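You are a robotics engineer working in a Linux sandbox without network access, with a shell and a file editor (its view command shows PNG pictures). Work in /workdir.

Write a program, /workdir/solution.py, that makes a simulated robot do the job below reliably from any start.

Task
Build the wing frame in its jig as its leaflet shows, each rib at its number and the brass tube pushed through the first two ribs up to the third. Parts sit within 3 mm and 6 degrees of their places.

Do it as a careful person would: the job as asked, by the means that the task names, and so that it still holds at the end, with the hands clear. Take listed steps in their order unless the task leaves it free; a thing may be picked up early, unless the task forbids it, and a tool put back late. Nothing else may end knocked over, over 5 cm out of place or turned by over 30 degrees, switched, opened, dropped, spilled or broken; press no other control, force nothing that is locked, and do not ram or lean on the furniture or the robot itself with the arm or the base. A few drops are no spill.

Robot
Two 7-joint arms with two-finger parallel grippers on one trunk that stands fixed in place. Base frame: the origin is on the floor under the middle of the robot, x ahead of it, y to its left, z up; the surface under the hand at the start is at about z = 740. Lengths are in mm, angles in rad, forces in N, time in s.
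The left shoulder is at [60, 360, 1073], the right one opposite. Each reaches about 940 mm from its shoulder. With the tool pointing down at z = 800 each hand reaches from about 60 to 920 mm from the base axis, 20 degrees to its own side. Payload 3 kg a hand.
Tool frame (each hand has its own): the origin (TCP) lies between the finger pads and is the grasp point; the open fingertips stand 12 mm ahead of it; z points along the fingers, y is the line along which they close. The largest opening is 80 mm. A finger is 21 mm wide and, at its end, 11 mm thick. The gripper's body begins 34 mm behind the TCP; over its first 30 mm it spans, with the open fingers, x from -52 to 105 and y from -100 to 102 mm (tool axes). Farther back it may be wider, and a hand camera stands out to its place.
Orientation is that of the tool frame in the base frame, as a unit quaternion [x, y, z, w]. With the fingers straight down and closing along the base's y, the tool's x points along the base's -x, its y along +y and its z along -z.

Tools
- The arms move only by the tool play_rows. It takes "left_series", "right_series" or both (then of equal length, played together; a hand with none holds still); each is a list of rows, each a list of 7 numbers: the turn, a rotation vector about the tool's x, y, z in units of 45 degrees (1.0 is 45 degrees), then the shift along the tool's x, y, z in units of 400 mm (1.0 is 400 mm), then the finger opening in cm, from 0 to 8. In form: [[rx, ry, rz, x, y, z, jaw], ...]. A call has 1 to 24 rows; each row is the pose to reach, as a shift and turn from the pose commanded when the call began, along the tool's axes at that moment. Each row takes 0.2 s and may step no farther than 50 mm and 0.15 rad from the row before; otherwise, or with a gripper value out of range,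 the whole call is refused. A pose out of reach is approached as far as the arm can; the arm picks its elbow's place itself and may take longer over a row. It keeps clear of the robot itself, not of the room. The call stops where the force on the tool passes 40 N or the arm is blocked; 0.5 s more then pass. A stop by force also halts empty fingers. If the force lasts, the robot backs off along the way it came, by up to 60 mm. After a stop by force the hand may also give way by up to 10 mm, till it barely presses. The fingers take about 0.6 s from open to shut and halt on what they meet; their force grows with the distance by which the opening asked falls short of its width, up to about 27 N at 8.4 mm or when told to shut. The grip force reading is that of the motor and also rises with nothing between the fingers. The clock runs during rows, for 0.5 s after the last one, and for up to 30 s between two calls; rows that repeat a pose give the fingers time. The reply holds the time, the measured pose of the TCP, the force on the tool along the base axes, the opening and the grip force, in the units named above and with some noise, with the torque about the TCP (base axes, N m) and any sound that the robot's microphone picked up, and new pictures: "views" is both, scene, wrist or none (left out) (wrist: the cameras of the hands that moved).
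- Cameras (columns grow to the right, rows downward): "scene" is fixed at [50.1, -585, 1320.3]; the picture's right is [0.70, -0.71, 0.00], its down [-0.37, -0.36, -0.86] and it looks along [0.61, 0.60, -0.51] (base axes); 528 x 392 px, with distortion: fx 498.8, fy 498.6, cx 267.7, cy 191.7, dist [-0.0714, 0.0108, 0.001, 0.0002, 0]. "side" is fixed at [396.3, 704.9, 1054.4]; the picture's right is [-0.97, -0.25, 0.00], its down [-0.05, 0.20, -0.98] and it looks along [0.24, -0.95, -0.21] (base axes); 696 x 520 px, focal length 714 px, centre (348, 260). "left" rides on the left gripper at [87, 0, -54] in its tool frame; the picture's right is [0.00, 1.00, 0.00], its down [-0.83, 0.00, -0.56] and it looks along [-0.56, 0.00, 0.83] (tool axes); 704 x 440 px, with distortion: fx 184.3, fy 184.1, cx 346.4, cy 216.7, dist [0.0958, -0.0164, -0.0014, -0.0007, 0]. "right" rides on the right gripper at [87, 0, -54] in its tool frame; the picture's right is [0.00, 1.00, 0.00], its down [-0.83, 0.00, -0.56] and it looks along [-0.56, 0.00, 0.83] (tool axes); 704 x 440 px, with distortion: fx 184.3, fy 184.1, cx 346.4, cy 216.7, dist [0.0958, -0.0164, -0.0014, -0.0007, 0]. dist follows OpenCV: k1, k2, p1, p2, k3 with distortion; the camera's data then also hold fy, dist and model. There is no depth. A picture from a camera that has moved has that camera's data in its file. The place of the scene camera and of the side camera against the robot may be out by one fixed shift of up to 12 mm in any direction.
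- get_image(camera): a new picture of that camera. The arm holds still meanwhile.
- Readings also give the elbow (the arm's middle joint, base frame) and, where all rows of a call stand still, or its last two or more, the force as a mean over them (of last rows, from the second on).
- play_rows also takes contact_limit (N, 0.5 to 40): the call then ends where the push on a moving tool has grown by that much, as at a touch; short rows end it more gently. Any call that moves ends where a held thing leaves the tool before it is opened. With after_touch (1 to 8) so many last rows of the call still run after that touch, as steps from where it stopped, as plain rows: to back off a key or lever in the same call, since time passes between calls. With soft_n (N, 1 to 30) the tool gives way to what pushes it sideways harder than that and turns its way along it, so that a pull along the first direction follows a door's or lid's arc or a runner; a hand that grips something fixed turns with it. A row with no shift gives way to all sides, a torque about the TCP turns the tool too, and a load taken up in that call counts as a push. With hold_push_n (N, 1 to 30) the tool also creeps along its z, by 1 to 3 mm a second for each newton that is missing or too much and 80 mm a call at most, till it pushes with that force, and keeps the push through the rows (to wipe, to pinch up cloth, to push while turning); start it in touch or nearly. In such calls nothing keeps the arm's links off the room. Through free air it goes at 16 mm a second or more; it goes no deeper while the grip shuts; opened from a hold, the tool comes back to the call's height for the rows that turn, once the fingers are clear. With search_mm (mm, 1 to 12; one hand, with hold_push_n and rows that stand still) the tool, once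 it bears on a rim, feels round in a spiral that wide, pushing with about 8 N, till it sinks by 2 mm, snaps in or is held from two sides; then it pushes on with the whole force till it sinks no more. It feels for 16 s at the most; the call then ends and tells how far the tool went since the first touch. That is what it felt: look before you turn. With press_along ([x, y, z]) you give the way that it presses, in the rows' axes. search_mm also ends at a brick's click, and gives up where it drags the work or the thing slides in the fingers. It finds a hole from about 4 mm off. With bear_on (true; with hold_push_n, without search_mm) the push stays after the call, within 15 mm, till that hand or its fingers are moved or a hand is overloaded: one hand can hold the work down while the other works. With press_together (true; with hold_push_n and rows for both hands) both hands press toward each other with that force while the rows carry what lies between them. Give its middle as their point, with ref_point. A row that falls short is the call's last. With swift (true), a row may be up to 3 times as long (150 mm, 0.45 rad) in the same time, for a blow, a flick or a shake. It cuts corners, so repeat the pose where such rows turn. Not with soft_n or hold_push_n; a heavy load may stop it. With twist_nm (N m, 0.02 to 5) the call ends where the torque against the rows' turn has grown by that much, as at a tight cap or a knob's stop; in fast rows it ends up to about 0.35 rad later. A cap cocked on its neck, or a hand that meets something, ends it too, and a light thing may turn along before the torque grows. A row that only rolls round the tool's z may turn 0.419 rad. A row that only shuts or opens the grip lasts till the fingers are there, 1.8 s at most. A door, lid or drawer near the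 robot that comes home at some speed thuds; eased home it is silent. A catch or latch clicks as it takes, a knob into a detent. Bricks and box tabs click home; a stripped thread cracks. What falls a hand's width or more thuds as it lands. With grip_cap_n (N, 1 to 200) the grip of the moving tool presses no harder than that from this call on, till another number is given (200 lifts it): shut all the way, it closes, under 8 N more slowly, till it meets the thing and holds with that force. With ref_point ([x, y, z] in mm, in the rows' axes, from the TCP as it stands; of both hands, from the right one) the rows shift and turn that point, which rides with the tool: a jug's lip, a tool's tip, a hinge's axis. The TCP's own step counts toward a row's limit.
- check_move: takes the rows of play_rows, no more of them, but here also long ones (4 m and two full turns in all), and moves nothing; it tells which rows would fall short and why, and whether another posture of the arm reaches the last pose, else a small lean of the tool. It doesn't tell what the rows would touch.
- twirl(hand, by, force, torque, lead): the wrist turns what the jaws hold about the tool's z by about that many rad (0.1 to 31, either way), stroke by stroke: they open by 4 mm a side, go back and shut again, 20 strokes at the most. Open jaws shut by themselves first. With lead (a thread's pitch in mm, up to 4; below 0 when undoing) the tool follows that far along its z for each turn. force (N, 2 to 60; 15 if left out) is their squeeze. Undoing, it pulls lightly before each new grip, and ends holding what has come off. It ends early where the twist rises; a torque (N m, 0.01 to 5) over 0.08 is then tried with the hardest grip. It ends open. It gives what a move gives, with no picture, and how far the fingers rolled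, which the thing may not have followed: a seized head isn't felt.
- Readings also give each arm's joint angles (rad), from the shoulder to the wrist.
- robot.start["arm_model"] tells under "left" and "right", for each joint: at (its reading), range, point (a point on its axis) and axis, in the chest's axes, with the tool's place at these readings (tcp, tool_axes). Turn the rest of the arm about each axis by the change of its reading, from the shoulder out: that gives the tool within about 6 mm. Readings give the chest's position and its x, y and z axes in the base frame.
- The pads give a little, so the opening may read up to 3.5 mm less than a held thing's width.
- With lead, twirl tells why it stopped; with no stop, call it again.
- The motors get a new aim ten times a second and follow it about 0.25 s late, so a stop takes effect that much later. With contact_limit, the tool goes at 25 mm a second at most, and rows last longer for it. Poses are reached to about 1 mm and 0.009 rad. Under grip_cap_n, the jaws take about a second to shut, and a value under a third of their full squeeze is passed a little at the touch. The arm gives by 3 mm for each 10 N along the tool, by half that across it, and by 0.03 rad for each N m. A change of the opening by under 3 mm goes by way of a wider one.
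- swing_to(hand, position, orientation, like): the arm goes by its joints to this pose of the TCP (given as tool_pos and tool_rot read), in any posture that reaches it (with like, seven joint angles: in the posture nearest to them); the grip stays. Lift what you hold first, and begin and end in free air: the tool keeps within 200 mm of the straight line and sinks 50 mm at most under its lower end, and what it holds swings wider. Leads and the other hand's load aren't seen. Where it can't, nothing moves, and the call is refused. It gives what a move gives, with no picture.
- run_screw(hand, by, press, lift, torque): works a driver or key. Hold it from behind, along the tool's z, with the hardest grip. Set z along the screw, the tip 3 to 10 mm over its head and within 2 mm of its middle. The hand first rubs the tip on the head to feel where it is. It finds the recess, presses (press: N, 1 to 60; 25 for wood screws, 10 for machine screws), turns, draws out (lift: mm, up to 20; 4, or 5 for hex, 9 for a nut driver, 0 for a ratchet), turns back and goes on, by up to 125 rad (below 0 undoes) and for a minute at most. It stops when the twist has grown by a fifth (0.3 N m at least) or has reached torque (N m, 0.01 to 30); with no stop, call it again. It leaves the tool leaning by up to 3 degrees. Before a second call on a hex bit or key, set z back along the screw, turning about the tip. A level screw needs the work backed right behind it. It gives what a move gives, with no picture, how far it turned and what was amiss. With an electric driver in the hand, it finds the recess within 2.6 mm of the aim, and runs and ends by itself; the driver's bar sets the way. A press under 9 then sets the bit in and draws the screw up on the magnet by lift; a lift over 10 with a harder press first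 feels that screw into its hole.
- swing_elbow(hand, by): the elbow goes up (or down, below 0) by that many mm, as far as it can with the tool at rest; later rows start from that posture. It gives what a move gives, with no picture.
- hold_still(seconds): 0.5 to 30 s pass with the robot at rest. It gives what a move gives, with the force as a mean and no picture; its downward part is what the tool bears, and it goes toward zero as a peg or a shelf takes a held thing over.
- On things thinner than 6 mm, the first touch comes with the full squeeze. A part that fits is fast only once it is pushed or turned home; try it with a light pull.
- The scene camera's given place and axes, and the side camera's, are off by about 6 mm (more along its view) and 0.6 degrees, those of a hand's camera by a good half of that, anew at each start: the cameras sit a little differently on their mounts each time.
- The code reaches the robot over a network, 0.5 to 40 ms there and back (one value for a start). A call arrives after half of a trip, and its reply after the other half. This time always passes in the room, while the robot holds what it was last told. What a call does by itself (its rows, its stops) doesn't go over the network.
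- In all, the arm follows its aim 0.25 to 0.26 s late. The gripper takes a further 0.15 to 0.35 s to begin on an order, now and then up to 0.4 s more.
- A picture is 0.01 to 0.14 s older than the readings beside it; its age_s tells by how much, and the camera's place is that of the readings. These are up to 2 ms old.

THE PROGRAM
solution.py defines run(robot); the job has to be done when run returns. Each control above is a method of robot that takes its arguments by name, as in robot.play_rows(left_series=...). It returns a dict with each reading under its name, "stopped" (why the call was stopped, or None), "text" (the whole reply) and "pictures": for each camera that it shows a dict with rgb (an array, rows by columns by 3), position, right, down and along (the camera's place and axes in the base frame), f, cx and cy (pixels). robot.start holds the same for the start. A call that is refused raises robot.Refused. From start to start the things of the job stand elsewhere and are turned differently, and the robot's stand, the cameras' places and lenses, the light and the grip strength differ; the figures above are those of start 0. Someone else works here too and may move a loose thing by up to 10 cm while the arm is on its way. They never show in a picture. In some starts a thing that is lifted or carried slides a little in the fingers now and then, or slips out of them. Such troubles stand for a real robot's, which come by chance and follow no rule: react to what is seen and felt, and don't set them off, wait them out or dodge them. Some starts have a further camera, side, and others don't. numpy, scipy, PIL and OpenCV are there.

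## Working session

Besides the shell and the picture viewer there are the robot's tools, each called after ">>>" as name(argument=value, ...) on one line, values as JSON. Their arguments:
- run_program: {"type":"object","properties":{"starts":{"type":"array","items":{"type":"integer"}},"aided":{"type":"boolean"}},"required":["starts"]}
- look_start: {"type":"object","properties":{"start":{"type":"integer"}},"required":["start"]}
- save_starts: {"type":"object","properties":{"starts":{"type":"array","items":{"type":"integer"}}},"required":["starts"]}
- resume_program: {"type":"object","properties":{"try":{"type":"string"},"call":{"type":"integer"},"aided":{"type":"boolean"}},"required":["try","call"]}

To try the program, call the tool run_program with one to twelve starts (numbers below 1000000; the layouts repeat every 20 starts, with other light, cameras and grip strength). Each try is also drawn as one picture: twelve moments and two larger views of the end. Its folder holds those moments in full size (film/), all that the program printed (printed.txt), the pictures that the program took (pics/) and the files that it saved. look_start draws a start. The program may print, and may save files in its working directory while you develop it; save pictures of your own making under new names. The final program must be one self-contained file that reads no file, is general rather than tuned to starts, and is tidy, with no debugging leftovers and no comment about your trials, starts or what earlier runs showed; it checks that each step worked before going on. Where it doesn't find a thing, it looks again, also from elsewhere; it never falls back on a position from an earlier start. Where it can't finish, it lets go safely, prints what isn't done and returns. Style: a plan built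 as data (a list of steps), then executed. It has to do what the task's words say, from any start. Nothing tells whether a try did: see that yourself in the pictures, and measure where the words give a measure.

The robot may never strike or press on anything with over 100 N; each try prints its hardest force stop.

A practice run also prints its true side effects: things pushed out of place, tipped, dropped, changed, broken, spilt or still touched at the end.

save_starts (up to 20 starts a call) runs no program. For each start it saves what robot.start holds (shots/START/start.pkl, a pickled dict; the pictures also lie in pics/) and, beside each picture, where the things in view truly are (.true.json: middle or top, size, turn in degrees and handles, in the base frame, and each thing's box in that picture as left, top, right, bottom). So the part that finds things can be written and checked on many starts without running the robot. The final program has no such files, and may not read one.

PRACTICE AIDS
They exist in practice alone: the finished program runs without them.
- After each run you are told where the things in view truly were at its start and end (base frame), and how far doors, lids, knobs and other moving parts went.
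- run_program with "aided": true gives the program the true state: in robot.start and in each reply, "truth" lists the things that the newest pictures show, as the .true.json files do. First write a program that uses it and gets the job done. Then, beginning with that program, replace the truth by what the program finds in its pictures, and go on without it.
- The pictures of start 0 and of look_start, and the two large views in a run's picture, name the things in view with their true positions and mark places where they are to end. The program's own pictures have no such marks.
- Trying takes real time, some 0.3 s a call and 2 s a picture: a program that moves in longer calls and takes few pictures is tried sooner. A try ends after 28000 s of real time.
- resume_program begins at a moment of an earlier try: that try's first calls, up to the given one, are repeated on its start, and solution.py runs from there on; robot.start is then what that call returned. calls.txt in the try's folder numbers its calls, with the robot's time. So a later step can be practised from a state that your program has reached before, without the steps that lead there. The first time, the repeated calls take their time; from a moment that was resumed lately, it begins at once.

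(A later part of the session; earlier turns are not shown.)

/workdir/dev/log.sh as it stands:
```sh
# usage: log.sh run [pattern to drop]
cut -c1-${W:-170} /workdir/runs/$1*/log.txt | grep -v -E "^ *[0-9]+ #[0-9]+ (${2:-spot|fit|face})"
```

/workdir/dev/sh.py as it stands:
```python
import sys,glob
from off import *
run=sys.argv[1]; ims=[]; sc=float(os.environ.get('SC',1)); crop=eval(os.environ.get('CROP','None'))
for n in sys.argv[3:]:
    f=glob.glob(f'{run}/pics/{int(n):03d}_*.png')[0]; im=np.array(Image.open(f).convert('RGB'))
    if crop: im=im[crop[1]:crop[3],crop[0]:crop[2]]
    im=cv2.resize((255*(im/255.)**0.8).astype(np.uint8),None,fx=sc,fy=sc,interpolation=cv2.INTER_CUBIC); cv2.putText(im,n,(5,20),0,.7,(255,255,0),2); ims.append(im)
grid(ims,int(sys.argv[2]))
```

>>> run_program(starts=[100,101,102,103,104,105,106,107,108,109])

```text
start 100: the program ran to its end; ended at 1453 s after 995 calls; force stops 0; side effects: none; picture: runs/043_start100/film.png
truly, at the start (base frame, mm): wing jig middle [575.0, -191.0, 763.0], turned -83.0 degrees; first rib middle [638.0, 94.0, 762.0], turned -6.0 degrees; second rib middle [733.0, 83.0, 762.0], turned -6.0 degrees; third rib middle [574.0, 97.0, 762.0], turned -6.0 degrees; fourth rib middle [669.0, 85.0, 762.0], turned -6.0 degrees; fifth rib middle [542.0, 96.0, 762.0], turned -6.0 degrees; sixth rib middle [701.0, 78.0, 762.0], turned -6.0 degrees; seventh rib middle [605.0, 86.0, 762.0], turned -6.0 degrees; spruce spar middle [750.0, -170.0, 761.0], turned -90.0 degrees; spruce spar middle [773.0, -170.0, 761.0], turned -90.0 degrees; balsa leading edge middle [796.0, -170.0, 763.0], turned -90.0 degrees; balsa trailing edge middle [823.0, -170.0, 761.0], turned -90.0 degrees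; brass joiner tube middle [727.0, -170.0, 762.0], turned -90.0 degrees; balsa tip block middle [796.0, 156.0, 750.0], turned 8.0 degrees; rib holder middle [637.0, 80.0, 749.0], turned -6.0 degrees; blue spares carton middle [560.0, 367.0, 748.0], turned -84.0 degrees
truly, at the end (base frame, mm): wing jig middle [575.0, -191.0, 763.0], turned -83.0 degrees; first rib middle [552.0, -32.0, 777.0], turned -83.0 degrees; second rib middle [555.0, -77.0, 777.0], turned -83.0 degrees; third rib middle [559.0, -120.0, 777.0], turned -84.0 degrees; fourth rib middle [562.0, -164.0, 777.0], turned -83.0 degrees; fifth rib middle [565.0, -208.0, 777.0], turned -83.0 degrees; sixth rib middle [568.0, -252.0, 777.0], turned -83.0 degrees; seventh rib middle [571.0, -296.0, 777.0], turned -83.0 degrees; spruce spar middle [540.0, -179.0, 784.0], turned -83.0 degrees; spruce spar middle [539.0, -178.0, 770.0], turned -83.0 degrees; balsa leading edge middle [505.0, -182.0, 772.0], turned -80.0 degrees; balsa trailing edge middle [624.0, -168.0, 770.0], turned -91.0 degrees; brass joiner tube middle [549.0, -69.0, 775.0], turned -83.0 degrees; balsa tip block middle [579.0, -337.0, 777.0], turned -83.0 degrees; green outer wing middle [530.0, -613.0, 763.0], turned -90.0 degrees; blue canopy middle [659.0, -545.0, 751.0], turned -90.0 degrees
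truly, parts that move: brown mailer lid turns from 90 (shut) to 0 (open) degrees: -0 at the start, -0 to -0 on the way, -0 at the end; brown mailer tuck flap turns from 90 (shut) to 0 (open) degrees: -0 at the start, -0 to -0 on the way, -0 at the end; brown mailer right lid wing turns from 90 (shut) to 0 (open) degrees: 0 at the start, 0 to 0 on the way, 0 at the end
UNDONE 0

start 101: the program ran to its end; ended at 1433 s after 974 calls; force stops 0; side effects: none; picture: runs/043_start101/film.png
truly, at the start (base frame, mm): wing jig middle [639.0, -70.0, 763.0], turned -90.0 degrees; first rib middle [638.0, 231.0, 762.0], turned -8.0 degrees; second rib middle [733.0, 216.0, 762.0], turned -8.0 degrees; third rib middle [574.0, 236.0, 762.0], turned -8.0 degrees; fourth rib middle [669.0, 221.0, 762.0], turned -8.0 degrees; fifth rib middle [542.0, 237.0, 762.0], turned -8.0 degrees; sixth rib middle [700.0, 212.0, 762.0], turned -8.0 degrees; seventh rib middle [605.0, 224.0, 762.0], turned -8.0 degrees; spruce spar middle [800.0, -70.0, 761.0], turned -90.0 degrees; spruce spar middle [823.0, -70.0, 761.0], turned -90.0 degrees; balsa leading edge middle [846.0, -70.0, 763.0], turned -90.0 degrees; balsa trailing edge middle [873.0, -70.0, 761.0], turned -90.0 degrees; brass joiner tube middle [755.0, -15.0, 744.0], turned 91.0 degrees; balsa tip block middle [823.0, 250.0, 750.0], turned 17.0 degrees; brown mailer left outer wall middle [475.0, 815.0, 741.0], turned to -0.0 degrees (shut 90.0, open 0.0); brown mailer left wall top middle [475.0, 848.0, 741.0], turned to -0.0 degrees (shut 90.0, open 0.0)
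truly, at the end (base frame, mm): wing jig middle [639.0, -70.0, 763.0], turned -90.0 degrees; first rib middle [635.0, 90.0, 777.0], turned -90.0 degrees; second rib middle [634.0, 47.0, 777.0], turned -90.0 degrees; third rib middle [631.0, 2.0, 777.0], turned -90.0 degrees; fourth rib middle [629.0, -42.0, 777.0], turned -90.0 degrees; fifth rib middle [627.0, -86.0, 777.0], turned -90.0 degrees; sixth rib middle [625.0, -130.0, 777.0], turned -90.0 degrees; seventh rib middle [623.0, -173.0, 777.0], turned -90.0 degrees; spruce spar middle [605.0, -53.0, 784.0], turned -90.0 degrees; spruce spar middle [605.0, -53.0, 770.0], turned -90.0 degrees; balsa leading edge middle [571.0, -52.0, 772.0], turned -87.0 degrees; balsa trailing edge middle [690.0, -53.0, 770.0], turned -98.0 degrees; brass joiner tube middle [627.0, 55.0, 775.0], turned 90.0 degrees; balsa tip block middle [626.0, -216.0, 777.0], turned -90.0 degrees; green outer wing middle [580.0, -513.0, 763.0], turned -90.0 degrees; green wing's holder middle [580.0, -525.0, 749.0], turned -90.0 degrees
truly, parts that move: brown mailer left outer wall turns from 90 (shut) to 0 (open) degrees: -0 at the start, -0 to -0 on the way, -0 at the end; brown mailer left wall top turns from 90 (shut) to 0 (open) degrees: -0 at the start, -0 to -0 on the way, -0 at the end; brown mailer right lid wing turns from 90 (shut) to 0 (open) degrees: 0 at the start, 0 to 0 on the way, 0 at the end; brown mailer right back ear turns from 90 (shut) to 0 (open) degrees: 0 at the start, 0 to 0 on the way, 0 at the end
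UNDONE 0

start 102: the program ran to its end; ended at 1562 s after 1107 calls; force stops 0; side effects: none; picture: runs/043_start102/film.png
truly, at the start (base frame, mm): wing jig middle [539.0, -220.0, 763.0], turned -90.0 degrees; first rib middle [542.0, 94.0, 762.0], turned -16.0 degrees; second rib middle [634.0, 66.0, 762.0], turned -16.0 degrees; third rib middle [479.0, 107.0, 762.0], turned -16.0 degrees; fourth rib middle [571.0, 79.0, 762.0], turned -16.0 degrees; fifth rib middle [447.0, 112.0, 762.0], turned -16.0 degrees; sixth rib middle [601.0, 67.0, 762.0], turned -16.0 degrees; seventh rib middle [508.0, 91.0, 762.0], turned -16.0 degrees; spruce spar middle [700.0, -220.0, 761.0], turned -90.0 degrees; spruce spar middle [723.0, -220.0, 761.0], turned -90.0 degrees; balsa leading edge middle [746.0, -220.0, 763.0], turned -90.0 degrees; balsa trailing edge middle [773.0, -220.0, 761.0], turned -90.0 degrees; brass joiner tube middle [677.0, -220.0, 762.0], turned -90.0 degrees; balsa tip block middle [721.0, 39.0, 750.0], turned -15.0 degrees; red spares carton middle [585.0, 313.0, 748.0], turned -95.0 degrees; rib holder middle [538.0, 79.0, 749.0], turned -16.0 degrees
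truly, at the end (base frame, mm): wing jig middle [539.0, -220.0, 763.0], turned -90.0 degrees; first rib middle [534.0, -60.0, 777.0], turned -90.0 degrees; second rib middle [532.0, -104.0, 777.0], turned -90.0 degrees; third rib middle [531.0, -148.0, 777.0], turned -90.0 degrees; fourth rib middle [529.0, -192.0, 777.0], turned -90.0 degrees; fifth rib middle [527.0, -236.0, 777.0], turned -90.0 degrees; sixth rib middle [526.0, -280.0, 777.0], turned -90.0 degrees; seventh rib middle [524.0, -324.0, 777.0], turned -90.0 degrees; spruce spar middle [505.0, -202.0, 784.0], turned -90.0 degrees; spruce spar middle [505.0, -203.0, 770.0], turned -90.0 degrees; balsa leading edge middle [471.0, -202.0, 772.0], turned -87.0 degrees; balsa trailing edge middle [591.0, -204.0, 770.0], turned -98.0 degrees; brass joiner tube middle [526.0, -95.0, 775.0], turned -90.0 degrees; balsa tip block middle [526.0, -366.0, 777.0], turned -90.0 degrees; blue canopy middle [609.0, -595.0, 751.0], turned -90.0 degrees; yellow flight battery middle [555.0, -520.0, 752.0], turned -86.0 degrees
truly, parts that move: brown mailer tuck flap turns from 90 (shut) to 0 (open) degrees: -0 at the start, -0 to -0 on the way, -0 at the end; brown mailer lid turns from 90 (shut) to 0 (open) degrees: -0 at the start, -0 to -0 on the way, -0 at the end; brown mailer right lid wing turns from 90 (shut) to 0 (open) degrees: 0 at the start, 0 to 0 on the way, 0 at the end
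push the tube through ribs 1 and 2 up to rib 3: the right hand stopped in row 10 (right hand): the held thing left the tool; the commanded pose is now the measured one
UNDONE 0

start 103: the program ran to its end; ended at 1864 s after 1187 calls; force stops 0; side effects: none; picture: runs/043_start103/film.png
truly, at the start (base frame, mm): wing jig middle [639.0, -120.0, 763.0], turned -90.0 degrees; first rib middle [646.0, 199.0, 762.0], turned -10.0 degrees; second rib middle [740.0, 180.0, 762.0], turned -10.0 degrees; third rib middle [582.0, 206.0, 762.0], turned -10.0 degrees; fourth rib middle [676.0, 187.0, 762.0], turned -10.0 degrees; fifth rib middle [550.0, 208.0, 762.0], turned -10.0 degrees; sixth rib middle [707.0, 177.0, 762.0], turned -10.0 degrees; seventh rib middle [612.0, 193.0, 762.0], turned -10.0 degrees; spruce spar middle [785.0, -108.0, 761.0], turned -90.0 degrees; spruce spar middle [808.0, -108.0, 761.0], turned -90.0 degrees; balsa leading edge middle [831.0, -109.0, 763.0], turned -90.0 degrees; balsa trailing edge middle [858.0, -109.0, 761.0], turned -90.0 degrees; brass joiner tube middle [762.0, -108.0, 762.0], turned -90.0 degrees; balsa tip block middle [809.0, 211.0, 750.0], turned 21.0 degrees; rib holder middle [643.0, 184.0, 749.0], turned -10.0 degrees; blue spares carton middle [610.0, 418.0, 748.0], turned -84.0 degrees
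truly, at the end (base frame, mm): wing jig middle [639.0, -120.0, 763.0], turned -90.0 degrees; first rib middle [635.0, 40.0, 777.0], turned -90.0 degrees; second rib middle [632.0, -4.0, 777.0], turned -90.0 degrees; third rib middle [631.0, -48.0, 777.0], turned -90.0 degrees; fourth rib middle [629.0, -91.0, 777.0], turned -90.0 degrees; fifth rib middle [627.0, -135.0, 777.0], turned -90.0 degrees; sixth rib middle [625.0, -180.0, 777.0], turned -90.0 degrees; seventh rib middle [623.0, -223.0, 777.0], turned -90.0 degrees; spruce spar middle [605.0, -104.0, 784.0], turned -90.0 degrees; spruce spar middle [605.0, -103.0, 770.0], turned -90.0 degrees; balsa leading edge middle [571.0, -102.0, 772.0], turned -87.0 degrees; balsa trailing edge middle [690.0, -103.0, 770.0], turned -98.0 degrees; brass joiner tube middle [627.0, 8.0, 775.0], turned -91.0 degrees; balsa tip block middle [626.0, -266.0, 777.0], turned -90.0 degrees; green outer wing middle [580.0, -563.0, 763.0], turned -90.0 degrees; green wing's holder middle [580.0, -575.0, 749.0], turned -90.0 degrees
truly, parts that move: brown mailer right lid wing turns from 90 (shut) to 0 (open) degrees: 0 at the start, 0 to 0 on the way, 0 at the end; brown mailer right back ear turns from 90 (shut) to 0 (open) degrees: 0 at the start, 0 to 0 on the way, 0 at the end
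check the whole frame: not in place: tube
check the whole frame: not in place: tube
check the whole frame: not in place: tube
check the whole frame: not in place: tube
check the whole frame: not in place: tube
check the whole frame: not in place: tube
UNDONE 1

start 104: the program ran to its end; ended at 1450 s after 964 calls; force stops 0; side effects: none; picture: runs/043_start104/film.png
truly, at the start (base frame, mm): wing jig middle [539.0, -170.0, 763.0], turned -90.0 degrees; first rib middle [550.0, 170.0, 762.0], turned 9.0 degrees; second rib middle [645.0, 184.0, 762.0], turned 9.0 degrees; third rib middle [488.0, 156.0, 762.0], turned 9.0 degrees; fourth rib middle [583.0, 169.0, 762.0], turned 9.0 degrees; fifth rib middle [457.0, 146.0, 762.0], turned 9.0 degrees; sixth rib middle [615.0, 171.0, 762.0], turned 9.0 degrees; seventh rib middle [521.0, 153.0, 762.0], turned 9.0 degrees; spruce spar middle [696.0, -176.0, 761.0], turned -88.0 degrees; spruce spar middle [719.0, -175.0, 761.0], turned -88.0 degrees; balsa leading edge middle [742.0, -175.0, 763.0], turned -88.0 degrees; balsa trailing edge middle [769.0, -174.0, 761.0], turned -88.0 degrees; brass joiner tube middle [673.0, -177.0, 762.0], turned -88.0 degrees; balsa tip block middle [738.0, 90.0, 750.0], turned -13.0 degrees; rib holder middle [553.0, 155.0, 749.0], turned 9.0 degrees; brass nose weight middle [480.0, -470.0, 752.0], turned -90.0 degrees
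truly, at the end (base frame, mm): wing jig middle [539.0, -170.0, 763.0], turned -90.0 degrees; first rib middle [535.0, -10.0, 777.0], turned -90.0 degrees; second rib middle [533.0, -54.0, 777.0], turned -90.0 degrees; third rib middle [532.0, -98.0, 777.0], turned -90.0 degrees; fourth rib middle [529.0, -142.0, 777.0], turned -90.0 degrees; fifth rib middle [527.0, -186.0, 777.0], turned -90.0 degrees; sixth rib middle [525.0, -230.0, 777.0], turned -89.0 degrees; seventh rib middle [523.0, -274.0, 777.0], turned -90.0 degrees; spruce spar middle [505.0, -154.0, 784.0], turned -90.0 degrees; spruce spar middle [505.0, -153.0, 770.0], turned -90.0 degrees; balsa leading edge middle [471.0, -152.0, 772.0], turned -87.0 degrees; balsa trailing edge middle [590.0, -153.0, 770.0], turned -98.0 degrees; brass joiner tube middle [527.0, -44.0, 775.0], turned -90.0 degrees; balsa tip block middle [526.0, -316.0, 777.0], turned -89.0 degrees; grey motor pod middle [704.0, -605.0, 775.0], turned -90.0 degrees; blue canopy middle [609.0, -545.0, 751.0], turned -90.0 degrees
truly, parts that move: brown mailer tuck flap turns from 90 (shut) to 0 (open) degrees: -0 at the start, -0 to -0 on the way, -0 at the end; brown mailer lid turns from 90 (shut) to 0 (open) degrees: -0 at the start, -0 to -0 on the way, -0 at the end
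UNDONE 0

start 105: the program ran to its end; ended at 1510 s after 1042 calls; force stops 0; side effects: none; picture: runs/043_start105/film.png
truly, at the start (base frame, mm): wing jig middle [589.0, -120.0, 763.0], turned -90.0 degrees; first rib middle [618.0, 172.0, 762.0], turned -1.0 degrees; second rib middle [714.0, 168.0, 762.0], turned -1.0 degrees; third rib middle [554.0, 170.0, 762.0], turned -1.0 degrees; fourth rib middle [650.0, 166.0, 762.0], turned -1.0 degrees; fifth rib middle [522.0, 166.0, 762.0], turned -1.0 degrees; sixth rib middle [682.0, 161.0, 762.0], turned -1.0 degrees; seventh rib middle [586.0, 161.0, 762.0], turned -1.0 degrees; spruce spar middle [744.0, -133.0, 761.0], turned -88.0 degrees; spruce spar middle [767.0, -132.0, 761.0], turned -88.0 degrees; balsa leading edge middle [790.0, -132.0, 763.0], turned -88.0 degrees; balsa trailing edge middle [817.0, -130.0, 761.0], turned -88.0 degrees; brass joiner tube middle [721.0, -134.0, 762.0], turned -88.0 degrees; balsa tip block middle [788.0, 216.0, 750.0], turned -2.0 degrees; yellow flight battery middle [605.0, -420.0, 752.0], turned -86.0 degrees; black thumb nut middle [720.0, -425.0, 745.0], turned -90.0 degrees
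truly, at the end (base frame, mm): wing jig middle [589.0, -120.0, 763.0], turned -90.0 degrees; first rib middle [584.0, 40.0, 777.0], turned -90.0 degrees; second rib middle [583.0, -4.0, 777.0], turned -90.0 degrees; third rib middle [581.0, -48.0, 777.0], turned -90.0 degrees; fourth rib middle [579.0, -92.0, 777.0], turned -90.0 degrees; fifth rib middle [577.0, -136.0, 777.0], turned -90.0 degrees; sixth rib middle [575.0, -180.0, 777.0], turned -90.0 degrees; seventh rib middle [573.0, -224.0, 777.0], turned -90.0 degrees; spruce spar middle [555.0, -103.0, 784.0], turned -90.0 degrees; spruce spar middle [555.0, -102.0, 770.0], turned -90.0 degrees; balsa leading edge middle [521.0, -102.0, 772.0], turned -87.0 degrees; balsa trailing edge middle [641.0, -103.0, 770.0], turned -98.0 degrees; brass joiner tube middle [577.0, 5.0, 775.0], turned -90.0 degrees; balsa tip block middle [576.0, -266.0, 777.0], turned -89.0 degrees; green outer wing middle [530.0, -563.0, 763.0], turned -90.0 degrees; brown mailer right lid wing middle [585.0, 540.0, 741.0], turned to 0.0 degrees (shut 90.0, open 0.0)
truly, parts that move: brown mailer right lid wing turns from 90 (shut) to 0 (open) degrees: 0 at the start, 0 to 0 on the way, 0 at the end; brown mailer lid turns from 90 (shut) to 0 (open) degrees: -0 at the start, -0 to -0 on the way, -0 at the end
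UNDONE 0

start 106: the program ran to its end; ended at 1453 s after 1003 calls; force stops 0; side effects: none; picture: runs/043_start106/film.png
truly, at the start (base frame, mm): wing jig middle [539.0, -70.0, 763.0], turned -90.0 degrees; first rib middle [549.0, 253.0, 762.0], turned 1.0 degrees; second rib middle [645.0, 252.0, 762.0], turned 1.0 degrees; third rib middle [485.0, 247.0, 762.0], turned 1.0 degrees; fourth rib middle [581.0, 247.0, 762.0], turned 1.0 degrees; fifth rib middle [453.0, 243.0, 762.0], turned 1.0 degrees; sixth rib middle [613.0, 244.0, 762.0], turned 1.0 degrees; seventh rib middle [517.0, 240.0, 762.0], turned 1.0 degrees; spruce spar middle [691.0, -52.0, 761.0], turned -92.0 degrees; spruce spar middle [714.0, -53.0, 761.0], turned -92.0 degrees; balsa leading edge middle [737.0, -54.0, 763.0], turned -92.0 degrees; balsa trailing edge middle [764.0, -55.0, 761.0], turned -92.0 degrees; brass joiner tube middle [668.0, -51.0, 762.0], turned -92.0 degrees; balsa tip block middle [720.0, 199.0, 750.0], turned -17.0 degrees; rib holder middle [550.0, 238.0, 749.0], turned 1.0 degrees; blue spares carton middle [510.0, 467.0, 748.0], turned -84.0 degrees
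truly, at the end (base frame, mm): wing jig middle [539.0, -70.0, 763.0], turned -90.0 degrees; first rib middle [534.0, 90.0, 777.0], turned -90.0 degrees; second rib middle [532.0, 46.0, 777.0], turned -90.0 degrees; third rib middle [531.0, 2.0, 777.0], turned -90.0 degrees; fourth rib middle [529.0, -42.0, 777.0], turned -90.0 degrees; fifth rib middle [527.0, -86.0, 777.0], turned -90.0 degrees; sixth rib middle [525.0, -130.0, 777.0], turned -90.0 degrees; seventh rib middle [523.0, -174.0, 777.0], turned -90.0 degrees; spruce spar middle [504.0, -54.0, 784.0], turned -90.0 degrees; spruce spar middle [505.0, -53.0, 770.0], turned -90.0 degrees; balsa leading edge middle [471.0, -52.0, 772.0], turned -87.0 degrees; balsa trailing edge middle [590.0, -53.0, 770.0], turned -98.0 degrees; brass joiner tube middle [526.0, 55.0, 775.0], turned -90.0 degrees; balsa tip block middle [526.0, -216.0, 777.0], turned -90.0 degrees; grey motor pod middle [704.0, -505.0, 775.0], turned -90.0 degrees; blue fin middle [709.0, -585.0, 782.0], turned -90.0 degrees
truly, parts that move: brown mailer right lid wing turns from 90 (shut) to 0 (open) degrees: 0 at the start, 0 to 0 on the way, 0 at the end
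UNDONE 0

start 107: the program ran to its end; ended at 572 s after 267 calls; force stops 0; side effects: none; picture: runs/043_start107/film.png
truly, at the start (base frame, mm): wing jig middle [589.0, -170.0, 763.0], turned -90.0 degrees; first rib middle [608.0, 145.0, 762.0], turned -18.0 degrees; second rib middle [699.0, 114.0, 762.0], turned -18.0 degrees; third rib middle [546.0, 160.0, 762.0], turned -18.0 degrees; fourth rib middle [637.0, 129.0, 762.0], turned -18.0 degrees; fifth rib middle [514.0, 166.0, 762.0], turned -18.0 degrees; sixth rib middle [666.0, 116.0, 762.0], turned -18.0 degrees; seventh rib middle [574.0, 143.0, 762.0], turned -18.0 degrees; spruce spar middle [741.0, -180.0, 761.0], turned -88.0 degrees; spruce spar middle [764.0, -179.0, 761.0], turned -88.0 degrees; balsa leading edge middle [787.0, -178.0, 763.0], turned -88.0 degrees; balsa trailing edge middle [814.0, -177.0, 761.0], turned -88.0 degrees; brass joiner tube middle [718.0, -181.0, 762.0], turned -88.0 degrees; balsa tip block middle [765.0, 101.0, 750.0], turned 9.0 degrees; rib holder middle [604.0, 130.0, 749.0], turned -18.0 degrees; blue spares carton middle [560.0, 368.0, 748.0], turned -84.0 degrees
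truly, at the end (base frame, mm): wing jig middle [589.0, -170.0, 763.0], turned -90.0 degrees; first rib middle [608.0, 145.0, 762.0], turned -18.0 degrees; second rib middle [699.0, 114.0, 762.0], turned -18.0 degrees; third rib middle [546.0, 160.0, 762.0], turned -18.0 degrees; fourth rib middle [637.0, 129.0, 762.0], turned -18.0 degrees; fifth rib middle [514.0, 166.0, 762.0], turned -18.0 degrees; sixth rib middle [666.0, 116.0, 762.0], turned -18.0 degrees; seventh rib middle [574.0, 143.0, 762.0], turned -18.0 degrees; spruce spar middle [741.0, -180.0, 761.0], turned -88.0 degrees; spruce spar middle [764.0, -179.0, 761.0], turned -88.0 degrees; balsa leading edge middle [787.0, -178.0, 763.0], turned -88.0 degrees; balsa trailing edge middle [814.0, -177.0, 761.0], turned -88.0 degrees; brass joiner tube middle [718.0, -181.0, 762.0], turned -88.0 degrees; balsa tip block middle [765.0, 101.0, 750.0], turned 9.0 degrees; green outer wing middle [530.0, -613.0, 763.0], turned -90.0 degrees; blue canopy middle [659.0, -545.0, 751.0], turned -90.0 degrees
truly, parts that move: brown mailer lid turns from 90 (shut) to 0 (open) degrees: -0 at the start, -0 to -0 on the way, -0 at the end; brown mailer tuck flap turns from 90 (shut) to 0 (open) degrees: -0 at the start, -0 to -0 on the way, -0 at the end; brown mailer right lid wing turns from 90 (shut) to 0 (open) degrees: 0 at the start, 0 to 0 on the way, 0 at the end
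find the jig and the parts: the pictures of the jig do not agree
find the jig and the parts: the pictures of the jig do not agree
set the tip block on its pins: the fingers met something beside the tip block
set the tip block on its pins: the jig was not found
set the tip block on its pins: the jig was not found
set the tip block on its pins: the fingers met something beside the tip block
set the tip block on its pins: the jig was not found
set the tip block on its pins: the jig was not found
UNDONE 14

start 108: the program ran to its end; ended at 1522 s after 1029 calls; force stops 0; side effects: none; picture: runs/043_start108/film.png
truly, at the start (base frame, mm): wing jig middle [589.0, -120.0, 763.0], turned -90.0 degrees; first rib middle [614.0, 204.0, 762.0], turned 4.0 degrees; second rib middle [710.0, 208.0, 762.0], turned 4.0 degrees; third rib middle [551.0, 196.0, 762.0], turned 4.0 degrees; fourth rib middle [647.0, 200.0, 762.0], turned 4.0 degrees; fifth rib middle [519.0, 189.0, 762.0], turned 4.0 degrees; sixth rib middle [679.0, 198.0, 762.0], turned 4.0 degrees; seventh rib middle [583.0, 190.0, 762.0], turned 4.0 degrees; spruce spar middle [741.0, -101.0, 761.0], turned -90.0 degrees; spruce spar middle [764.0, -101.0, 761.0], turned -90.0 degrees; balsa leading edge middle [787.0, -101.0, 763.0], turned -90.0 degrees; balsa trailing edge middle [814.0, -101.0, 761.0], turned -90.0 degrees; brass joiner tube middle [718.0, -80.0, 760.0], turned 87.0 degrees; balsa tip block middle [793.0, 183.0, 750.0], turned 3.0 degrees; rib holder middle [615.0, 189.0, 749.0], turned 4.0 degrees; blue spares carton middle [560.0, 418.0, 748.0], turned -84.0 degrees
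truly, at the end (base frame, mm): wing jig middle [589.0, -120.0, 763.0], turned -90.0 degrees; first rib middle [585.0, 40.0, 777.0], turned -90.0 degrees; second rib middle [583.0, -4.0, 777.0], turned -90.0 degrees; third rib middle [580.0, -48.0, 777.0], turned -90.0 degrees; fourth rib middle [578.0, -92.0, 777.0], turned -90.0 degrees; fifth rib middle [576.0, -136.0, 777.0], turned -90.0 degrees; sixth rib middle [574.0, -180.0, 777.0], turned -90.0 degrees; seventh rib middle [572.0, -224.0, 777.0], turned -90.0 degrees; spruce spar middle [554.0, -104.0, 784.0], turned -90.0 degrees; spruce spar middle [555.0, -103.0, 770.0], turned -90.0 degrees; balsa leading edge middle [521.0, -102.0, 772.0], turned -87.0 degrees; balsa trailing edge middle [641.0, -103.0, 770.0], turned -98.0 degrees; brass joiner tube middle [577.0, 5.0, 775.0], turned 90.0 degrees; balsa tip block middle [576.0, -266.0, 777.0], turned -90.0 degrees; green outer wing middle [530.0, -563.0, 763.0], turned -90.0 degrees; brown mailer right lid wing middle [585.0, 540.0, 741.0], turned to 0.0 degrees (shut 90.0, open 0.0)
truly, parts that move: brown mailer right lid wing turns from 90 (shut) to 0 (open) degrees: 0 at the start, 0 to 0 on the way, 0 at the end; brown mailer lid turns from 90 (shut) to 0 (open) degrees: -0 at the start, -0 to -0 on the way, -0 at the end
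UNDONE 0

start 109: the program ran to its end; ended at 1608 s after 1053 calls; force stops 0; side effects: none; picture: runs/043_start109/film.png
truly, at the start (base frame, mm): wing jig middle [589.0, -220.0, 763.0], turned -90.0 degrees; first rib middle [589.0, 89.0, 762.0], turned 15.0 degrees; second rib middle [682.0, 113.0, 762.0], turned 15.0 degrees; third rib middle [529.0, 69.0, 762.0], turned 15.0 degrees; fourth rib middle [622.0, 92.0, 762.0], turned 15.0 degrees; fifth rib middle [499.0, 56.0, 762.0], turned 15.0 degrees; sixth rib middle [654.0, 97.0, 762.0], turned 15.0 degrees; seventh rib middle [562.0, 69.0, 762.0], turned 15.0 degrees; spruce spar middle [750.0, -220.0, 761.0], turned -90.0 degrees; spruce spar middle [773.0, -220.0, 761.0], turned -90.0 degrees; balsa leading edge middle [796.0, -220.0, 763.0], turned -90.0 degrees; balsa trailing edge middle [823.0, -220.0, 761.0], turned -90.0 degrees; brass joiner tube middle [727.0, -220.0, 762.0], turned -90.0 degrees; balsa tip block middle [780.0, 89.0, 750.0], turned 21.0 degrees; brown mailer middle [425.0, 543.0, 741.0], turned -90.0 degrees; brown mailer left outer wall middle [425.0, 665.0, 741.0], turned to -0.0 degrees (shut 90.0, open 0.0)
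truly, at the end (base frame, mm): wing jig middle [589.0, -220.0, 763.0], turned -90.0 degrees; first rib middle [585.0, -60.0, 777.0], turned -90.0 degrees; second rib middle [583.0, -104.0, 777.0], turned -91.0 degrees; third rib middle [581.0, -147.0, 777.0], turned -90.0 degrees; fourth rib middle [579.0, -191.0, 777.0], turned -90.0 degrees; fifth rib middle [577.0, -236.0, 777.0], turned -90.0 degrees; sixth rib middle [575.0, -280.0, 777.0], turned -90.0 degrees; seventh rib middle [573.0, -324.0, 777.0], turned -90.0 degrees; spruce spar middle [555.0, -204.0, 784.0], turned -90.0 degrees; spruce spar middle [555.0, -203.0, 770.0], turned -90.0 degrees; balsa leading edge middle [521.0, -202.0, 772.0], turned -87.0 degrees; balsa trailing edge middle [640.0, -203.0, 770.0], turned -98.0 degrees; brass joiner tube middle [577.0, -95.0, 775.0], turned -90.0 degrees; balsa tip block middle [576.0, -366.0, 777.0], turned -90.0 degrees; yellow flight battery middle [605.0, -520.0, 752.0], turned -86.0 degrees; brown mailer lid middle [584.0, 543.0, 741.0], turned to -0.0 degrees (shut 90.0, open 0.0)
truly, parts that move: brown mailer left outer wall turns from 90 (shut) to 0 (open) degrees: -0 at the start, -0 to -0 on the way, -0 at the end; brown mailer lid turns from 90 (shut) to 0 (open) degrees: -0 at the start, -0 to -0 on the way, -0 at the end; brown mailer tuck flap turns from 90 (shut) to 0 (open) degrees: -0 at the start, -0 to -0 on the way, -0 at the end; brown mailer right lid wing turns from 90 (shut) to 0 (open) degrees: 0 at the start, 0 to 0 on the way, 0 at the end
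push the tube through ribs 1 and 2 up to rib 3: the tube does not go through the ribs
UNDONE 0
```

```bash
cd /workdir; W=200 sh dev/log.sh 043_start107 'xxx' | head -60; SC=0.75 python dev/sh.py runs/043_start107 3 $(ls runs/043_start107/pics | grep png | grep -v '^000' | cut -d_ -f1 | head -15)
```

```text
   2 #0 STEP find the jig and the parts 0
   6 #2 parked (-0.13 0.16 -0.23 2.06 0.05 0.93 -0.39)
  29 #11 parked (-0.18 0.16 -0.18 2.06 0.03 0.93 -0.37)
  49 #18 spot jig 0.46 [557.00 -257.00 754.20 | 0.00 0.00 -2.00]
  50 #18 fit jig 6 0.12 [557.13 -258.38 754.20 | 0.00 -0.00 -1.68]
  51 #18 fit jig 6 0.11 [556.09 -250.61 754.20 | -0.00 -0.00 178.28]
  52 #18 spot stick holder 0.25 [771.05 -181.64 740.00 | 0.00 0.00 4.00]
  53 #18 fit stick holder 6 0.37 [770.36 -184.10 740.00 | 0.00 -0.00 2.39]
  54 #18 spot rib holder 0.61 [604.00 126.00 740.00 | 0.00 0.00 -18.00]
  54 #18 fit rib holder 6 0.52 [605.44 125.61 740.00 | 0.00 -0.00 -17.40]
  56 #18 fit leaflet 6 0.12 [896.10 -76.23 740.00 | -0.00 -0.00 16.18]
  89 #30 parked (-0.26 0.16 -0.10 2.05 0.02 0.93 -0.37)
 121 #42 fit jig 8 0.14 [558.99 -257.65 754.20 | 0.00 -0.00 -1.69]
 121 #42 SETBACK the pictures of the jig do not agree 
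 128 #44 parked (0.08 0.18 -0.45 2.05 0.10 0.94 -0.42)
 146 #54 parked (0.03 0.17 -0.40 2.05 0.08 0.93 -0.42)
 159 #61 spot jig 0.51 [584.00 -224.00 754.20 | 0.00 0.00 -2.00]
 161 #61 fit jig 6 0.40 [590.14 -215.12 754.20 | 0.00 0.00 -0.30]
 163 #61 fit jig 6 0.08 [579.45 -225.43 754.20 | -0.00 -0.00 177.20]
 165 #61 spot stick holder 0.28 [768.13 -184.06 740.00 | 0.00 0.00 2.00]
 166 #61 fit stick holder 6 0.31 [767.87 -182.37 740.00 | 0.00 0.00 2.53]
 168 #61 spot rib holder 0.61 [606.00 128.00 740.00 | 0.00 0.00 -18.00]
 169 #61 fit rib holder 6 0.48 [606.74 125.45 740.00 | 0.00 0.00 -17.57]
 174 #61 fit leaflet 6 0.05 [886.57 -81.56 740.00 | -0.00 0.00 13.23]
 200 #73 parked (-0.36 0.16 0.01 2.06 0.00 0.93 -0.35)
 238 #85 fit jig 8 0.54 [588.31 -213.16 754.20 | 0.00 0.00 0.01]
 238 #85 SETBACK the pictures of the jig do not agree 
 244 #87 parked (0.29 0.20 -0.67 2.05 0.15 0.94 -0.46)
 264 #96 parked (0.33 0.20 -0.71 2.06 0.16 0.94 -0.47)
 276 #101 spot jig 0.40 [581.00 -158.00 754.20 | 0.00 0.00 0.00]
 276 #101 fit jig 5 0.26 [583.53 -167.67 754.20 | 0.00 -0.00 -2.34]
 276 #101 fit jig 5 0.13 [579.80 -157.42 754.20 | 0.00 -0.00 -179.10]
 277 #101 spot stick holder 0.30 [767.38 -181.01 740.00 | 0.00 0.00 4.00]
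 277 #101 fit stick holder 5 0.23 [768.82 -177.59 740.00 | -0.00 -0.00 3.54]
 278 #101 spot rib holder 0.60 [604.00 128.00 740.00 | 0.00 0.00 -18.00]
 278 #101 fit rib holder 5 0.43 [604.15 126.08 740.00 | -0.00 -0.00 -17.42]
 279 #101 fit leaflet 5 0.19 [860.79 -83.21 740.00 | 0.00 -0.00 7.08]
 309 #114 parked (-0.50 0.16 0.15 2.06 -0.04 0.92 -0.33)
 340 #126 fit jig 8 0.96 [588.33 -169.18 754.20 | 0.00 0.00 0.06]
 340 #126 mount right [4.03 -2.01 7.65 | -0.26 0.11 0.13]
 342 #126 fit jig 6 0.88 [588.33 -169.18 754.20 | 0.00 0.00 0.06]
 342 #126 mount left [-0.24 -5.14 0.80 | -0.06 -0.27 0.01]
 343 #126 spot jig 0.40 [581.00 -158.00 754.20 | 0.00 0.00 0.00]
 343 #126 fit jig 5 0.57 [586.99 -169.18 754.20 | -0.00 -0.00 -0.52]
 344 #126 fit jig 5 0.15 [580.11 -157.41 754.20 | -0.00 0.00 -179.18]
 345 #126 spot stick holder 0.29 [768.98 -180.83 740.00 | 0.00 0.00 4.00]
 345 #126 fit stick holder 5 0.27 [768.25 -177.67 740.00 | 0.00 -0.00 3.75]
 345 #126 spot rib holder 0.62 [602.00 132.00 740.00 | 0.00 0.00 -18.00]
 345 #126 fit rib holder 5 0.71 [603.59 131.04 740.00 | -0.00 -0.00 -17.45]
 346 #126 fit leaflet 5 0.09 [907.83 -79.80 740.00 | -0.00 0.00 -0.04]
 357 #128 parked (0.49 0.25 -0.89 2.05 0.24 0.95 -0.52)
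 369 #135 fit rib holder 8 0.65 [603.61 131.02 740.00 | -0.00 -0.00 -17.55]
 371 #135 ribs 0 (3 6 1 4 0 5 2) (0.91 0.87 0.90 0.91 0.93 0.91 0.92)
 373 #135 ribs 180 (6 0 1 4 3 5 2) (0.51 0.20 0.55 0.54 0.55 0.57 0.54)
 373 #135 spot trailing edge 0.88 [811.65 -176.03 758.00 | -0.00 -0.00 92.25]
 373 #135 fit trailing edge 5 0.99 [813.48 -176.23 757.98 | -0.00 -0.00 92.11]
 373 #135 found trailing edge 0.99 [813.48 -176.23 757.98 | -0.00 -0.00 92.11]
 373 #135 spot leading edge 0.78 [787.71 -177.79 758.00 | -0.00 -0.00 92.25]
 373 #135 fit leading edge 5 0.98 [786.51 -177.19 757.92 | 0.00 -0.00 92.16]
 373 #135 found leading edge 0.98 [786.51 -177.19 757.92 | 0.00 -0.00 92.16]
```

```bash
cd /workdir; W=200 sh dev/log.sh 043_start103 'face|STATE|ribs|press |spot|fit|found|parked|drag|last look|can_go' | awk '/STEP push the tube/{f=1} f' | grep -v -E 'PLACED (tip|lo|le|tr|up|rib [4-7])'| head -50;  for s in 100 101 102 104 105 106 108 109; do echo == $s; W=200 sh dev/log.sh 043_start$s 'face' | grep -E 'TIP|fed|SETBACK|pushed|PLACED tube' ; done
```

```text
1682 #875 STEP push the tube through ribs 1 and 2 up to rib 3 0
1684 #875 route tube 5.00 R x18 z2.0 l0 r0 o16 c5 None
1703 #882 route tube 8.00 R x18 z2.0 l0 r0 o13 c8 None
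1730 #898 gripped tube 7.00 8.00 (0.17 -0.86 0.02) (0.02 -0.13 -0.07)
1773 #916 TIP 1.60 0.88 (0.22 0.12 1.86)
1794 #922 fed 88.00 ((0 0) (0 0)) False [81.95 -0.15 -0.60 | -0.02 0.11 -0.00] (0.20 0.50 -0.80)
1834 #935 fed 44.00 ((0 0) (0 0)) False [40.75 0.56 -0.18 | 0.22 0.19 0.00] (-0.30 0.20 0.00)
1910 #956 pushed [64.99 1.05 7.79 | 179.57 0.08 0.16] (-0.20 0.00 0.50)
1913 #957 pushed [62.99 -0.05 6.49 | 179.57 0.08 0.16] (0.60 -0.10 -1.10)
1924 #962 PLACED tube 0.90 [2.16 0.10 0.48 | 0.04 -0.23 -0.77] (2.17 0.78 0.68)
1924 #962 STEP check the whole frame 0
2040 #984 PLACED rib 1 0.89 [-0.22 -0.50 0.64 | 0.93 -0.07 -0.03] (0.22 0.55 0.76)
2040 #984 PLACED rib 2 0.95 [-1.22 -0.06 0.11 | -0.31 -0.21 -0.36] (1.23 0.63 0.43)
2041 #984 PLACED rib 3 0.94 [-0.54 0.24 0.10 | -0.15 -0.31 -0.01] (0.54 0.24 0.55)
2042 #984 PLACED tube 0.91 [3.58 0.04 -0.32 | 0.11 0.57 -1.39] (3.59 1.26 0.82)
2042 #984 SETBACK not in place: tube 
2087 #1003 STEP check the whole frame 1
2137 #1025 PLACED rib 1 0.89 [0.03 -0.65 0.85 | 1.03 -0.11 -0.14] (0.03 0.89 1.03)
2137 #1025 PLACED rib 2 0.96 [-1.26 -0.13 0.32 | -0.31 -0.21 -0.42] (1.26 0.79 0.64)
2138 #1025 PLACED rib 3 0.94 [-0.37 0.26 0.14 | -0.36 -0.27 -0.04] (0.37 0.28 0.54)
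2139 #1025 PLACED tube 0.95 [3.77 -0.11 -0.90 | -0.04 0.19 -1.17] (3.78 1.13 1.06)
2139 #1025 SETBACK not in place: tube 
2178 #1041 STEP check the whole frame 2
2227 #1063 PLACED rib 1 0.88 [-0.16 -1.00 1.11 | 0.87 -0.19 -0.23] (0.16 1.37 1.43)
2228 #1063 PLACED rib 2 0.97 [-1.27 -0.28 0.46 | -0.30 -0.13 -0.36] (1.28 0.85 0.67)
2228 #1063 PLACED rib 3 0.95 [-0.49 0.22 0.09 | -0.25 -0.30 0.01] (0.49 0.24 0.53)
2229 #1063 PLACED tube 0.96 [3.71 -0.29 -1.10 | 0.08 0.53 -1.27] (3.72 1.39 1.57)
2229 #1063 SETBACK not in place: tube 
2275 #1082 STEP check the whole frame 3
2328 #1104 PLACED rib 1 0.90 [0.02 -0.53 0.71 | 1.06 -0.08 -0.05] (0.02 0.62 0.85)
2329 #1104 PLACED rib 2 0.95 [-1.16 -0.12 0.25 | -0.26 -0.15 -0.37] (1.16 0.69 0.49)
2329 #1104 PLACED rib 3 0.96 [-0.35 0.22 0.15 | -0.32 -0.21 -0.03] (0.35 0.24 0.45)
2332 #1104 PLACED tube 0.96 [3.83 -0.29 -0.74 | 0.08 0.67 -1.37] (3.85 1.49 1.33)
2332 #1104 SETBACK not in place: tube 
2377 #1122 STEP check the whole frame 4
2428 #1144 PLACED rib 1 0.88 [-0.15 -0.83 0.99 | 1.23 -0.14 -0.14] (0.15 1.06 1.22)
2428 #1144 PLACED rib 2 0.97 [-1.32 -0.25 0.34 | -0.27 -0.22 -0.39] (1.33 0.87 0.68)
2429 #1144 PLACED rib 3 0.96 [-0.24 0.20 0.10 | -0.14 -0.29 -0.01] (0.24 0.21 0.51)
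2430 #1144 PLACED tube 0.95 [3.64 -0.18 -1.04 | 0.07 0.30 -1.20] (3.65 1.22 1.30)
2430 #1144 SETBACK not in place: tube 
2475 #1163 STEP check the whole frame 5
2525 #1185 PLACED rib 1 0.90 [-0.05 -0.73 0.85 | 1.04 0.00 0.02] (0.05 0.74 0.85)
2525 #1185 PLACED rib 2 0.94 [-1.13 -0.14 0.32 | -0.04 -0.14 -0.40] (1.13 0.77 0.54)
2525 #1185 PLACED rib 3 0.94 [-0.27 0.16 0.19 | -0.24 -0.18 -0.04] (0.27 0.19 0.46)
2527 #1185 PLACED tube 0.95 [3.74 -0.34 -0.85 | 0.07 0.21 -1.13] (3.75 1.33 1.03)
2527 #1185 SETBACK not in place: tube 
2534 #1187 UNDONE (check the whole frame)
== 100
1884 #922 TIP 0.80 0.29 (-0.19 0.32 1.89)
1910 #933 fed 88.00 ((0 0) (0 0)) False [82.39 0.75 -0.31 | -0.05 0.08 -0.02] (-0.70 -0.30 0.40)
1935 #937 fed 44.00 ((0 0) (0 0)) True [40.69 -0.33 -0.39 | 0.18 -0.17 0.39] (-0.20 0.50 -0.40)
1956 #944 fed 44.00 ((0 0) (0.00 0.60)) False [40.88 -0.03 0.48 | -0.09 0.65 -0.02] (-0.90 0.20 -1.20)
2058 #965 pushed [64.05 -0.28 6.57 | -179.80 -0.10 0.07] (-0.70 -0.40 -0.70)
2061 #966 pushed [60.76 -0.79 5.17 | -179.80 -0.10 0.07] (0.10 0.70 -0.10)
2071 #971 PLACED tube 0.94 [-0.60 -0.67 0.05 | 0.03 0.19 -0.08] (0.60 0.74 0.22)
2124 #993 PLACED tube 0.97 [0.42 -0.96 -0.79 | 0.10 0.23 -0.27] (0.42 1.19 0.99)
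== 101
1754 #876 TIP 0.80 0.09 (-0.44 -0.15 2.53)
1782 #891 fed 88.00 ((0 0) (0 0)) False [80.13 0.34 -0.41 | -0.08 -0.29 -0.05] (0.50 0.10 0.90)
1825 #904 fed 44.00 ((0 0) (0 0)) True [46.79 -0.19 -0.37 | -0.16 -0.05 -0.05] (-0.60 -0.90 -0.50)
1862 #917 fed 44.00 ((0 0) (0.00 0.60)) True [45.92 0.12 -0.44 | -0.08 1.00 -0.05] (-0.10 0.40 -0.10)
1890 #928 fed 44.00 ((0 0) (0.00 1.20)) False [42.73 0.35 -0.56 | -0.16 1.57 -0.14] (-1.00 -0.30 0.30)
1930 #944 pushed [63.95 0.12 6.34 | 179.84 0.04 0.03] (-0.60 -0.70 0.00)
1932 #945 pushed [61.25 0.53 6.23 | 179.84 0.04 0.03] (0.10 -0.50 -0.10)
1944 #950 PLACED tube 0.90 [0.17 -0.36 0.49 | 0.01 0.65 0.18] (0.18 0.52 1.06)
2056 #972 PLACED tube 0.94 [1.18 -0.65 -1.04 | 0.10 -0.11 0.12] (1.18 0.76 1.13)
== 102
1754 #923 SETBACK the right hand stopped in row 10 (right hand): the held thing left the tool; the commanded pose is now the measured one 
2014 #1006 TIP 0.80 0.04 (-0.08 0.13 1.38)
2026 #1011 fed 88.00 ((0 0) (0 0)) False [81.75 -0.07 -0.47 | 0.09 0.11 0.03] (0.10 -0.40 0.20)
2055 #1024 fed 44.00 ((0 0) (0 0)) True [43.85 -0.49 -0.63 | 0.09 0.28 0.03] (-0.20 -0.30 1.30)
2061 #1028 fed 44.00 ((0 0) (0.00 0.60)) True [46.54 0.31 -0.73 | -0.08 0.92 0.03] (-0.20 0.30 0.60)
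2081 #1041 fed 44.00 ((0 0) (0.00 1.20)) True [46.24 -0.79 -0.81 | 0.17 1.65 0.04] (-0.10 0.50 0.50)
2097 #1050 fed 44.00 ((0 0) (-1.00 0.50)) True [45.55 0.32 -0.56 | -0.15 0.84 1.33] (0.50 0.50 0.60)
2122 #1064 fed 44.00 ((0 0) (1.00 0.50)) False [41.75 0.95 -0.38 | -0.24 0.44 -1.10] (-0.30 -0.60 0.00)
2157 #1081 pushed [63.87 0.82 6.34 | -179.92 0.25 -179.97] (0.30 -0.30 -0.20)
2159 #1082 pushed [61.37 -0.28 6.14 | -179.92 0.25 -179.97] (0.00 0.70 -0.40)
2169 #1087 PLACED tube 0.80 [2.46 0.72 -0.65 | -0.11 0.32 -0.09] (2.46 0.80 0.93)
2211 #1105 PLACED tube 0.96 [0.68 0.55 -0.67 | 0.12 -0.11 -0.01] (0.68 0.55 0.77)
== 104
1829 #886 TIP 0.80 0.07 (0.41 0.33 1.07)
1864 #901 fed 88.00 ((0 0) (0 0)) False [81.86 -0.67 -0.43 | -0.28 0.08 -0.25] (0.00 -0.70 0.70)
1889 #914 fed 44.00 ((0 0) (0 0)) False [40.77 0.49 0.23 | -0.28 0.08 -0.25] (-0.30 0.30 0.10)
1997 #935 pushed [64.18 -0.38 6.43 | 179.72 -0.14 0.08] (0.00 0.70 0.20)
1999 #936 pushed [62.18 -0.48 6.73 | 179.72 -0.14 0.08] (0.40 0.50 1.10)
2010 #941 PLACED tube 0.94 [0.82 -0.14 0.92 | -0.04 0.62 0.63] (0.83 0.70 1.47)
2059 #962 PLACED tube 0.96 [2.15 -0.53 -0.92 | 0.18 0.28 0.07] (2.15 0.59 1.16)
== 105
1935 #936 TIP 0.80 -0.09 (-0.12 0.09 2.11)
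1949 #942 fed 88.00 ((0 0) (0 0)) False [81.66 -0.16 0.47 | -0.08 -0.02 0.09] (-0.40 0.30 0.10)
1972 #951 fed 44.00 ((0 0) (0 0)) True [42.45 0.96 -0.09 | -0.08 0.14 -0.31] (0.20 0.70 -0.50)
1992 #965 fed 44.00 ((0 0) (0.00 0.60)) True [44.93 0.12 -0.49 | 0.25 0.79 0.18] (0.40 -0.80 0.60)
2014 #978 fed 44.00 ((0 0) (0.00 1.20)) True [41.91 1.04 -0.55 | 0.17 1.52 0.10] (0.10 0.00 0.70)
2037 #991 fed 44.00 ((0 0) (-1.00 0.50)) False [41.04 0.66 0.39 | 0.17 0.71 1.31] (-0.60 0.20 -1.00)
2082 #1012 pushed [64.53 0.07 7.42 | -179.84 0.30 -0.07] (-0.50 0.50 -0.10)
2084 #1013 pushed [60.73 0.57 7.02 | -179.84 0.30 -0.07] (-0.30 0.50 -0.50)
2094 #1018 PLACED tube 0.91 [-0.15 0.30 0.40 | -0.00 0.42 0.41] (0.16 0.66 0.77)
2144 #1040 PLACED tube 0.96 [0.52 0.31 -0.52 | -0.04 0.06 0.31] (0.52 0.59 0.57)
== 106
1761 #907 TIP 0.80 0.63 (-0.33 -0.07 1.92)
1795 #922 fed 88.00 ((0 0) (0 0)) True [87.42 0.82 -0.22 | -0.39 0.18 -0.02] (-0.30 0.70 0.10)
1827 #938 TIP 0.80 0.06 (-0.76 0.01 2.47)
1840 #943 fed 88.00 ((0 0.60) (0 0.60)) False [81.85 -0.82 0.79 | -0.07 -0.10 0.06] (0.50 0.60 -0.40)
1870 #956 fed 44.00 ((0 0.60) (0.00 0.60)) False [40.84 0.85 -0.21 | -0.15 0.14 -0.26] (-0.80 0.10 -1.30)
1973 #973 pushed [63.59 0.57 6.43 | -179.82 0.03 -0.02] (0.00 0.10 0.60)
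1975 #974 pushed [61.48 0.18 6.63 | -179.82 0.03 -0.02] (0.10 -0.30 -0.50)
1986 #979 PLACED tube 0.90 [-0.21 0.97 0.44 | 0.02 0.60 0.59] (0.22 1.49 0.97)
2035 #1001 PLACED tube 0.96 [0.44 0.52 -0.86 | 0.09 0.04 0.26] (0.44 0.74 0.90)
== 108
1925 #942 TIP 0.80 -0.44 (0.02 0.24 1.24)
1947 #952 fed 88.00 ((0 0) (0 0)) True [82.93 0.39 -0.53 | -0.15 -0.13 -0.07] (-0.40 -0.20 0.30)
2027 #965 TIP 0.80 0.43 (0.24 0.10 1.21)
2052 #980 fed 88.00 ((0 0.60) (0 0.60)) False [81.94 -0.21 -0.12 | -0.31 -0.41 0.03] (0.70 -0.10 -0.50)
2073 #988 fed 44.00 ((0 0.60) (0.00 0.60)) False [41.42 -0.08 0.21 | -0.07 -0.00 0.11] (-0.90 0.10 -0.10)
2111 #999 pushed [64.01 -0.25 6.90 | -179.82 -0.08 0.03] (-0.10 -0.30 0.50)
2114 #1000 pushed [61.01 -0.14 6.50 | -179.82 -0.08 0.03] (-0.90 -0.20 -0.20)
2124 #1005 PLACED tube 0.94 [-0.11 0.15 0.31 | -0.00 0.50 -0.10] (0.11 0.23 0.74)
2175 #1027 PLACED tube 0.96 [0.73 -0.11 -0.72 | 0.11 0.11 -0.26] (0.73 0.34 0.82)
== 109
1802 #866 TIP 0.80 -0.91 (0.15 -0.23 1.16)
1828 #872 fed 88.00 ((0 0) (0 0)) False [80.96 -0.23 0.00 | -0.06 0.18 0.02] (-0.20 0.30 -1.30)
1854 #879 fed 44.00 ((0 0) (0 0)) True [46.87 -0.13 -0.22 | 0.19 -0.06 0.02] (-0.10 -0.40 0.40)
1868 #885 fed 44.00 ((0 0) (0.00 0.60)) True [46.34 0.77 -0.55 | 0.11 0.83 0.02] (-0.30 -1.00 0.70)
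1880 #890 fed 44.00 ((0 0) (0.00 1.20)) True [44.53 -1.43 -0.55 | 0.27 1.48 0.02] (0.70 0.40 0.20)
1912 #903 fed 44.00 ((0 0) (-1.00 0.50)) True [44.15 0.06 -0.58 | 0.20 0.74 0.99] (-0.70 0.90 1.20)
1982 #908 fed 44.00 ((0 0) (1.00 0.50)) True [46.05 1.12 -0.37 | 0.17 0.75 -1.11] (-0.30 -0.20 0.00)
1996 #910 SETBACK the tube does not go through the ribs 
2137 #984 TIP 0.80 0.03 (0.77 0.13 1.65)
2151 #989 fed 88.00 ((0 0) (0 0)) False [81.74 -0.24 0.07 | -0.07 0.11 0.06] (1.10 -0.50 0.40)
2174 #1002 fed 44.00 ((0 0) (0 0)) True [44.25 0.14 -0.38 | -0.24 -0.06 -0.02] (-0.70 0.00 0.30)
2188 #1010 fed 44.00 ((0 0) (0.00 0.60)) False [40.82 -0.46 -0.22 | -0.07 0.75 -0.02] (0.00 1.00 0.40)
2222 #1027 pushed [63.63 0.44 6.44 | -179.93 -0.24 -179.78] (-0.50 0.30 0.20)
2224 #1028 pushed [60.73 0.14 6.64 | -179.93 -0.24 -179.78] (0.30 -0.30 0.20)
2233 #1033 PLACED tube 0.92 [-0.34 -0.27 -0.47 | -0.05 0.17 -0.25] (0.34 0.48 0.61)
2277 #1051 PLACED tube 0.94 [0.97 -0.34 -1.02 | 0.21 -0.21 -0.25] (0.97 0.55 1.20)
```

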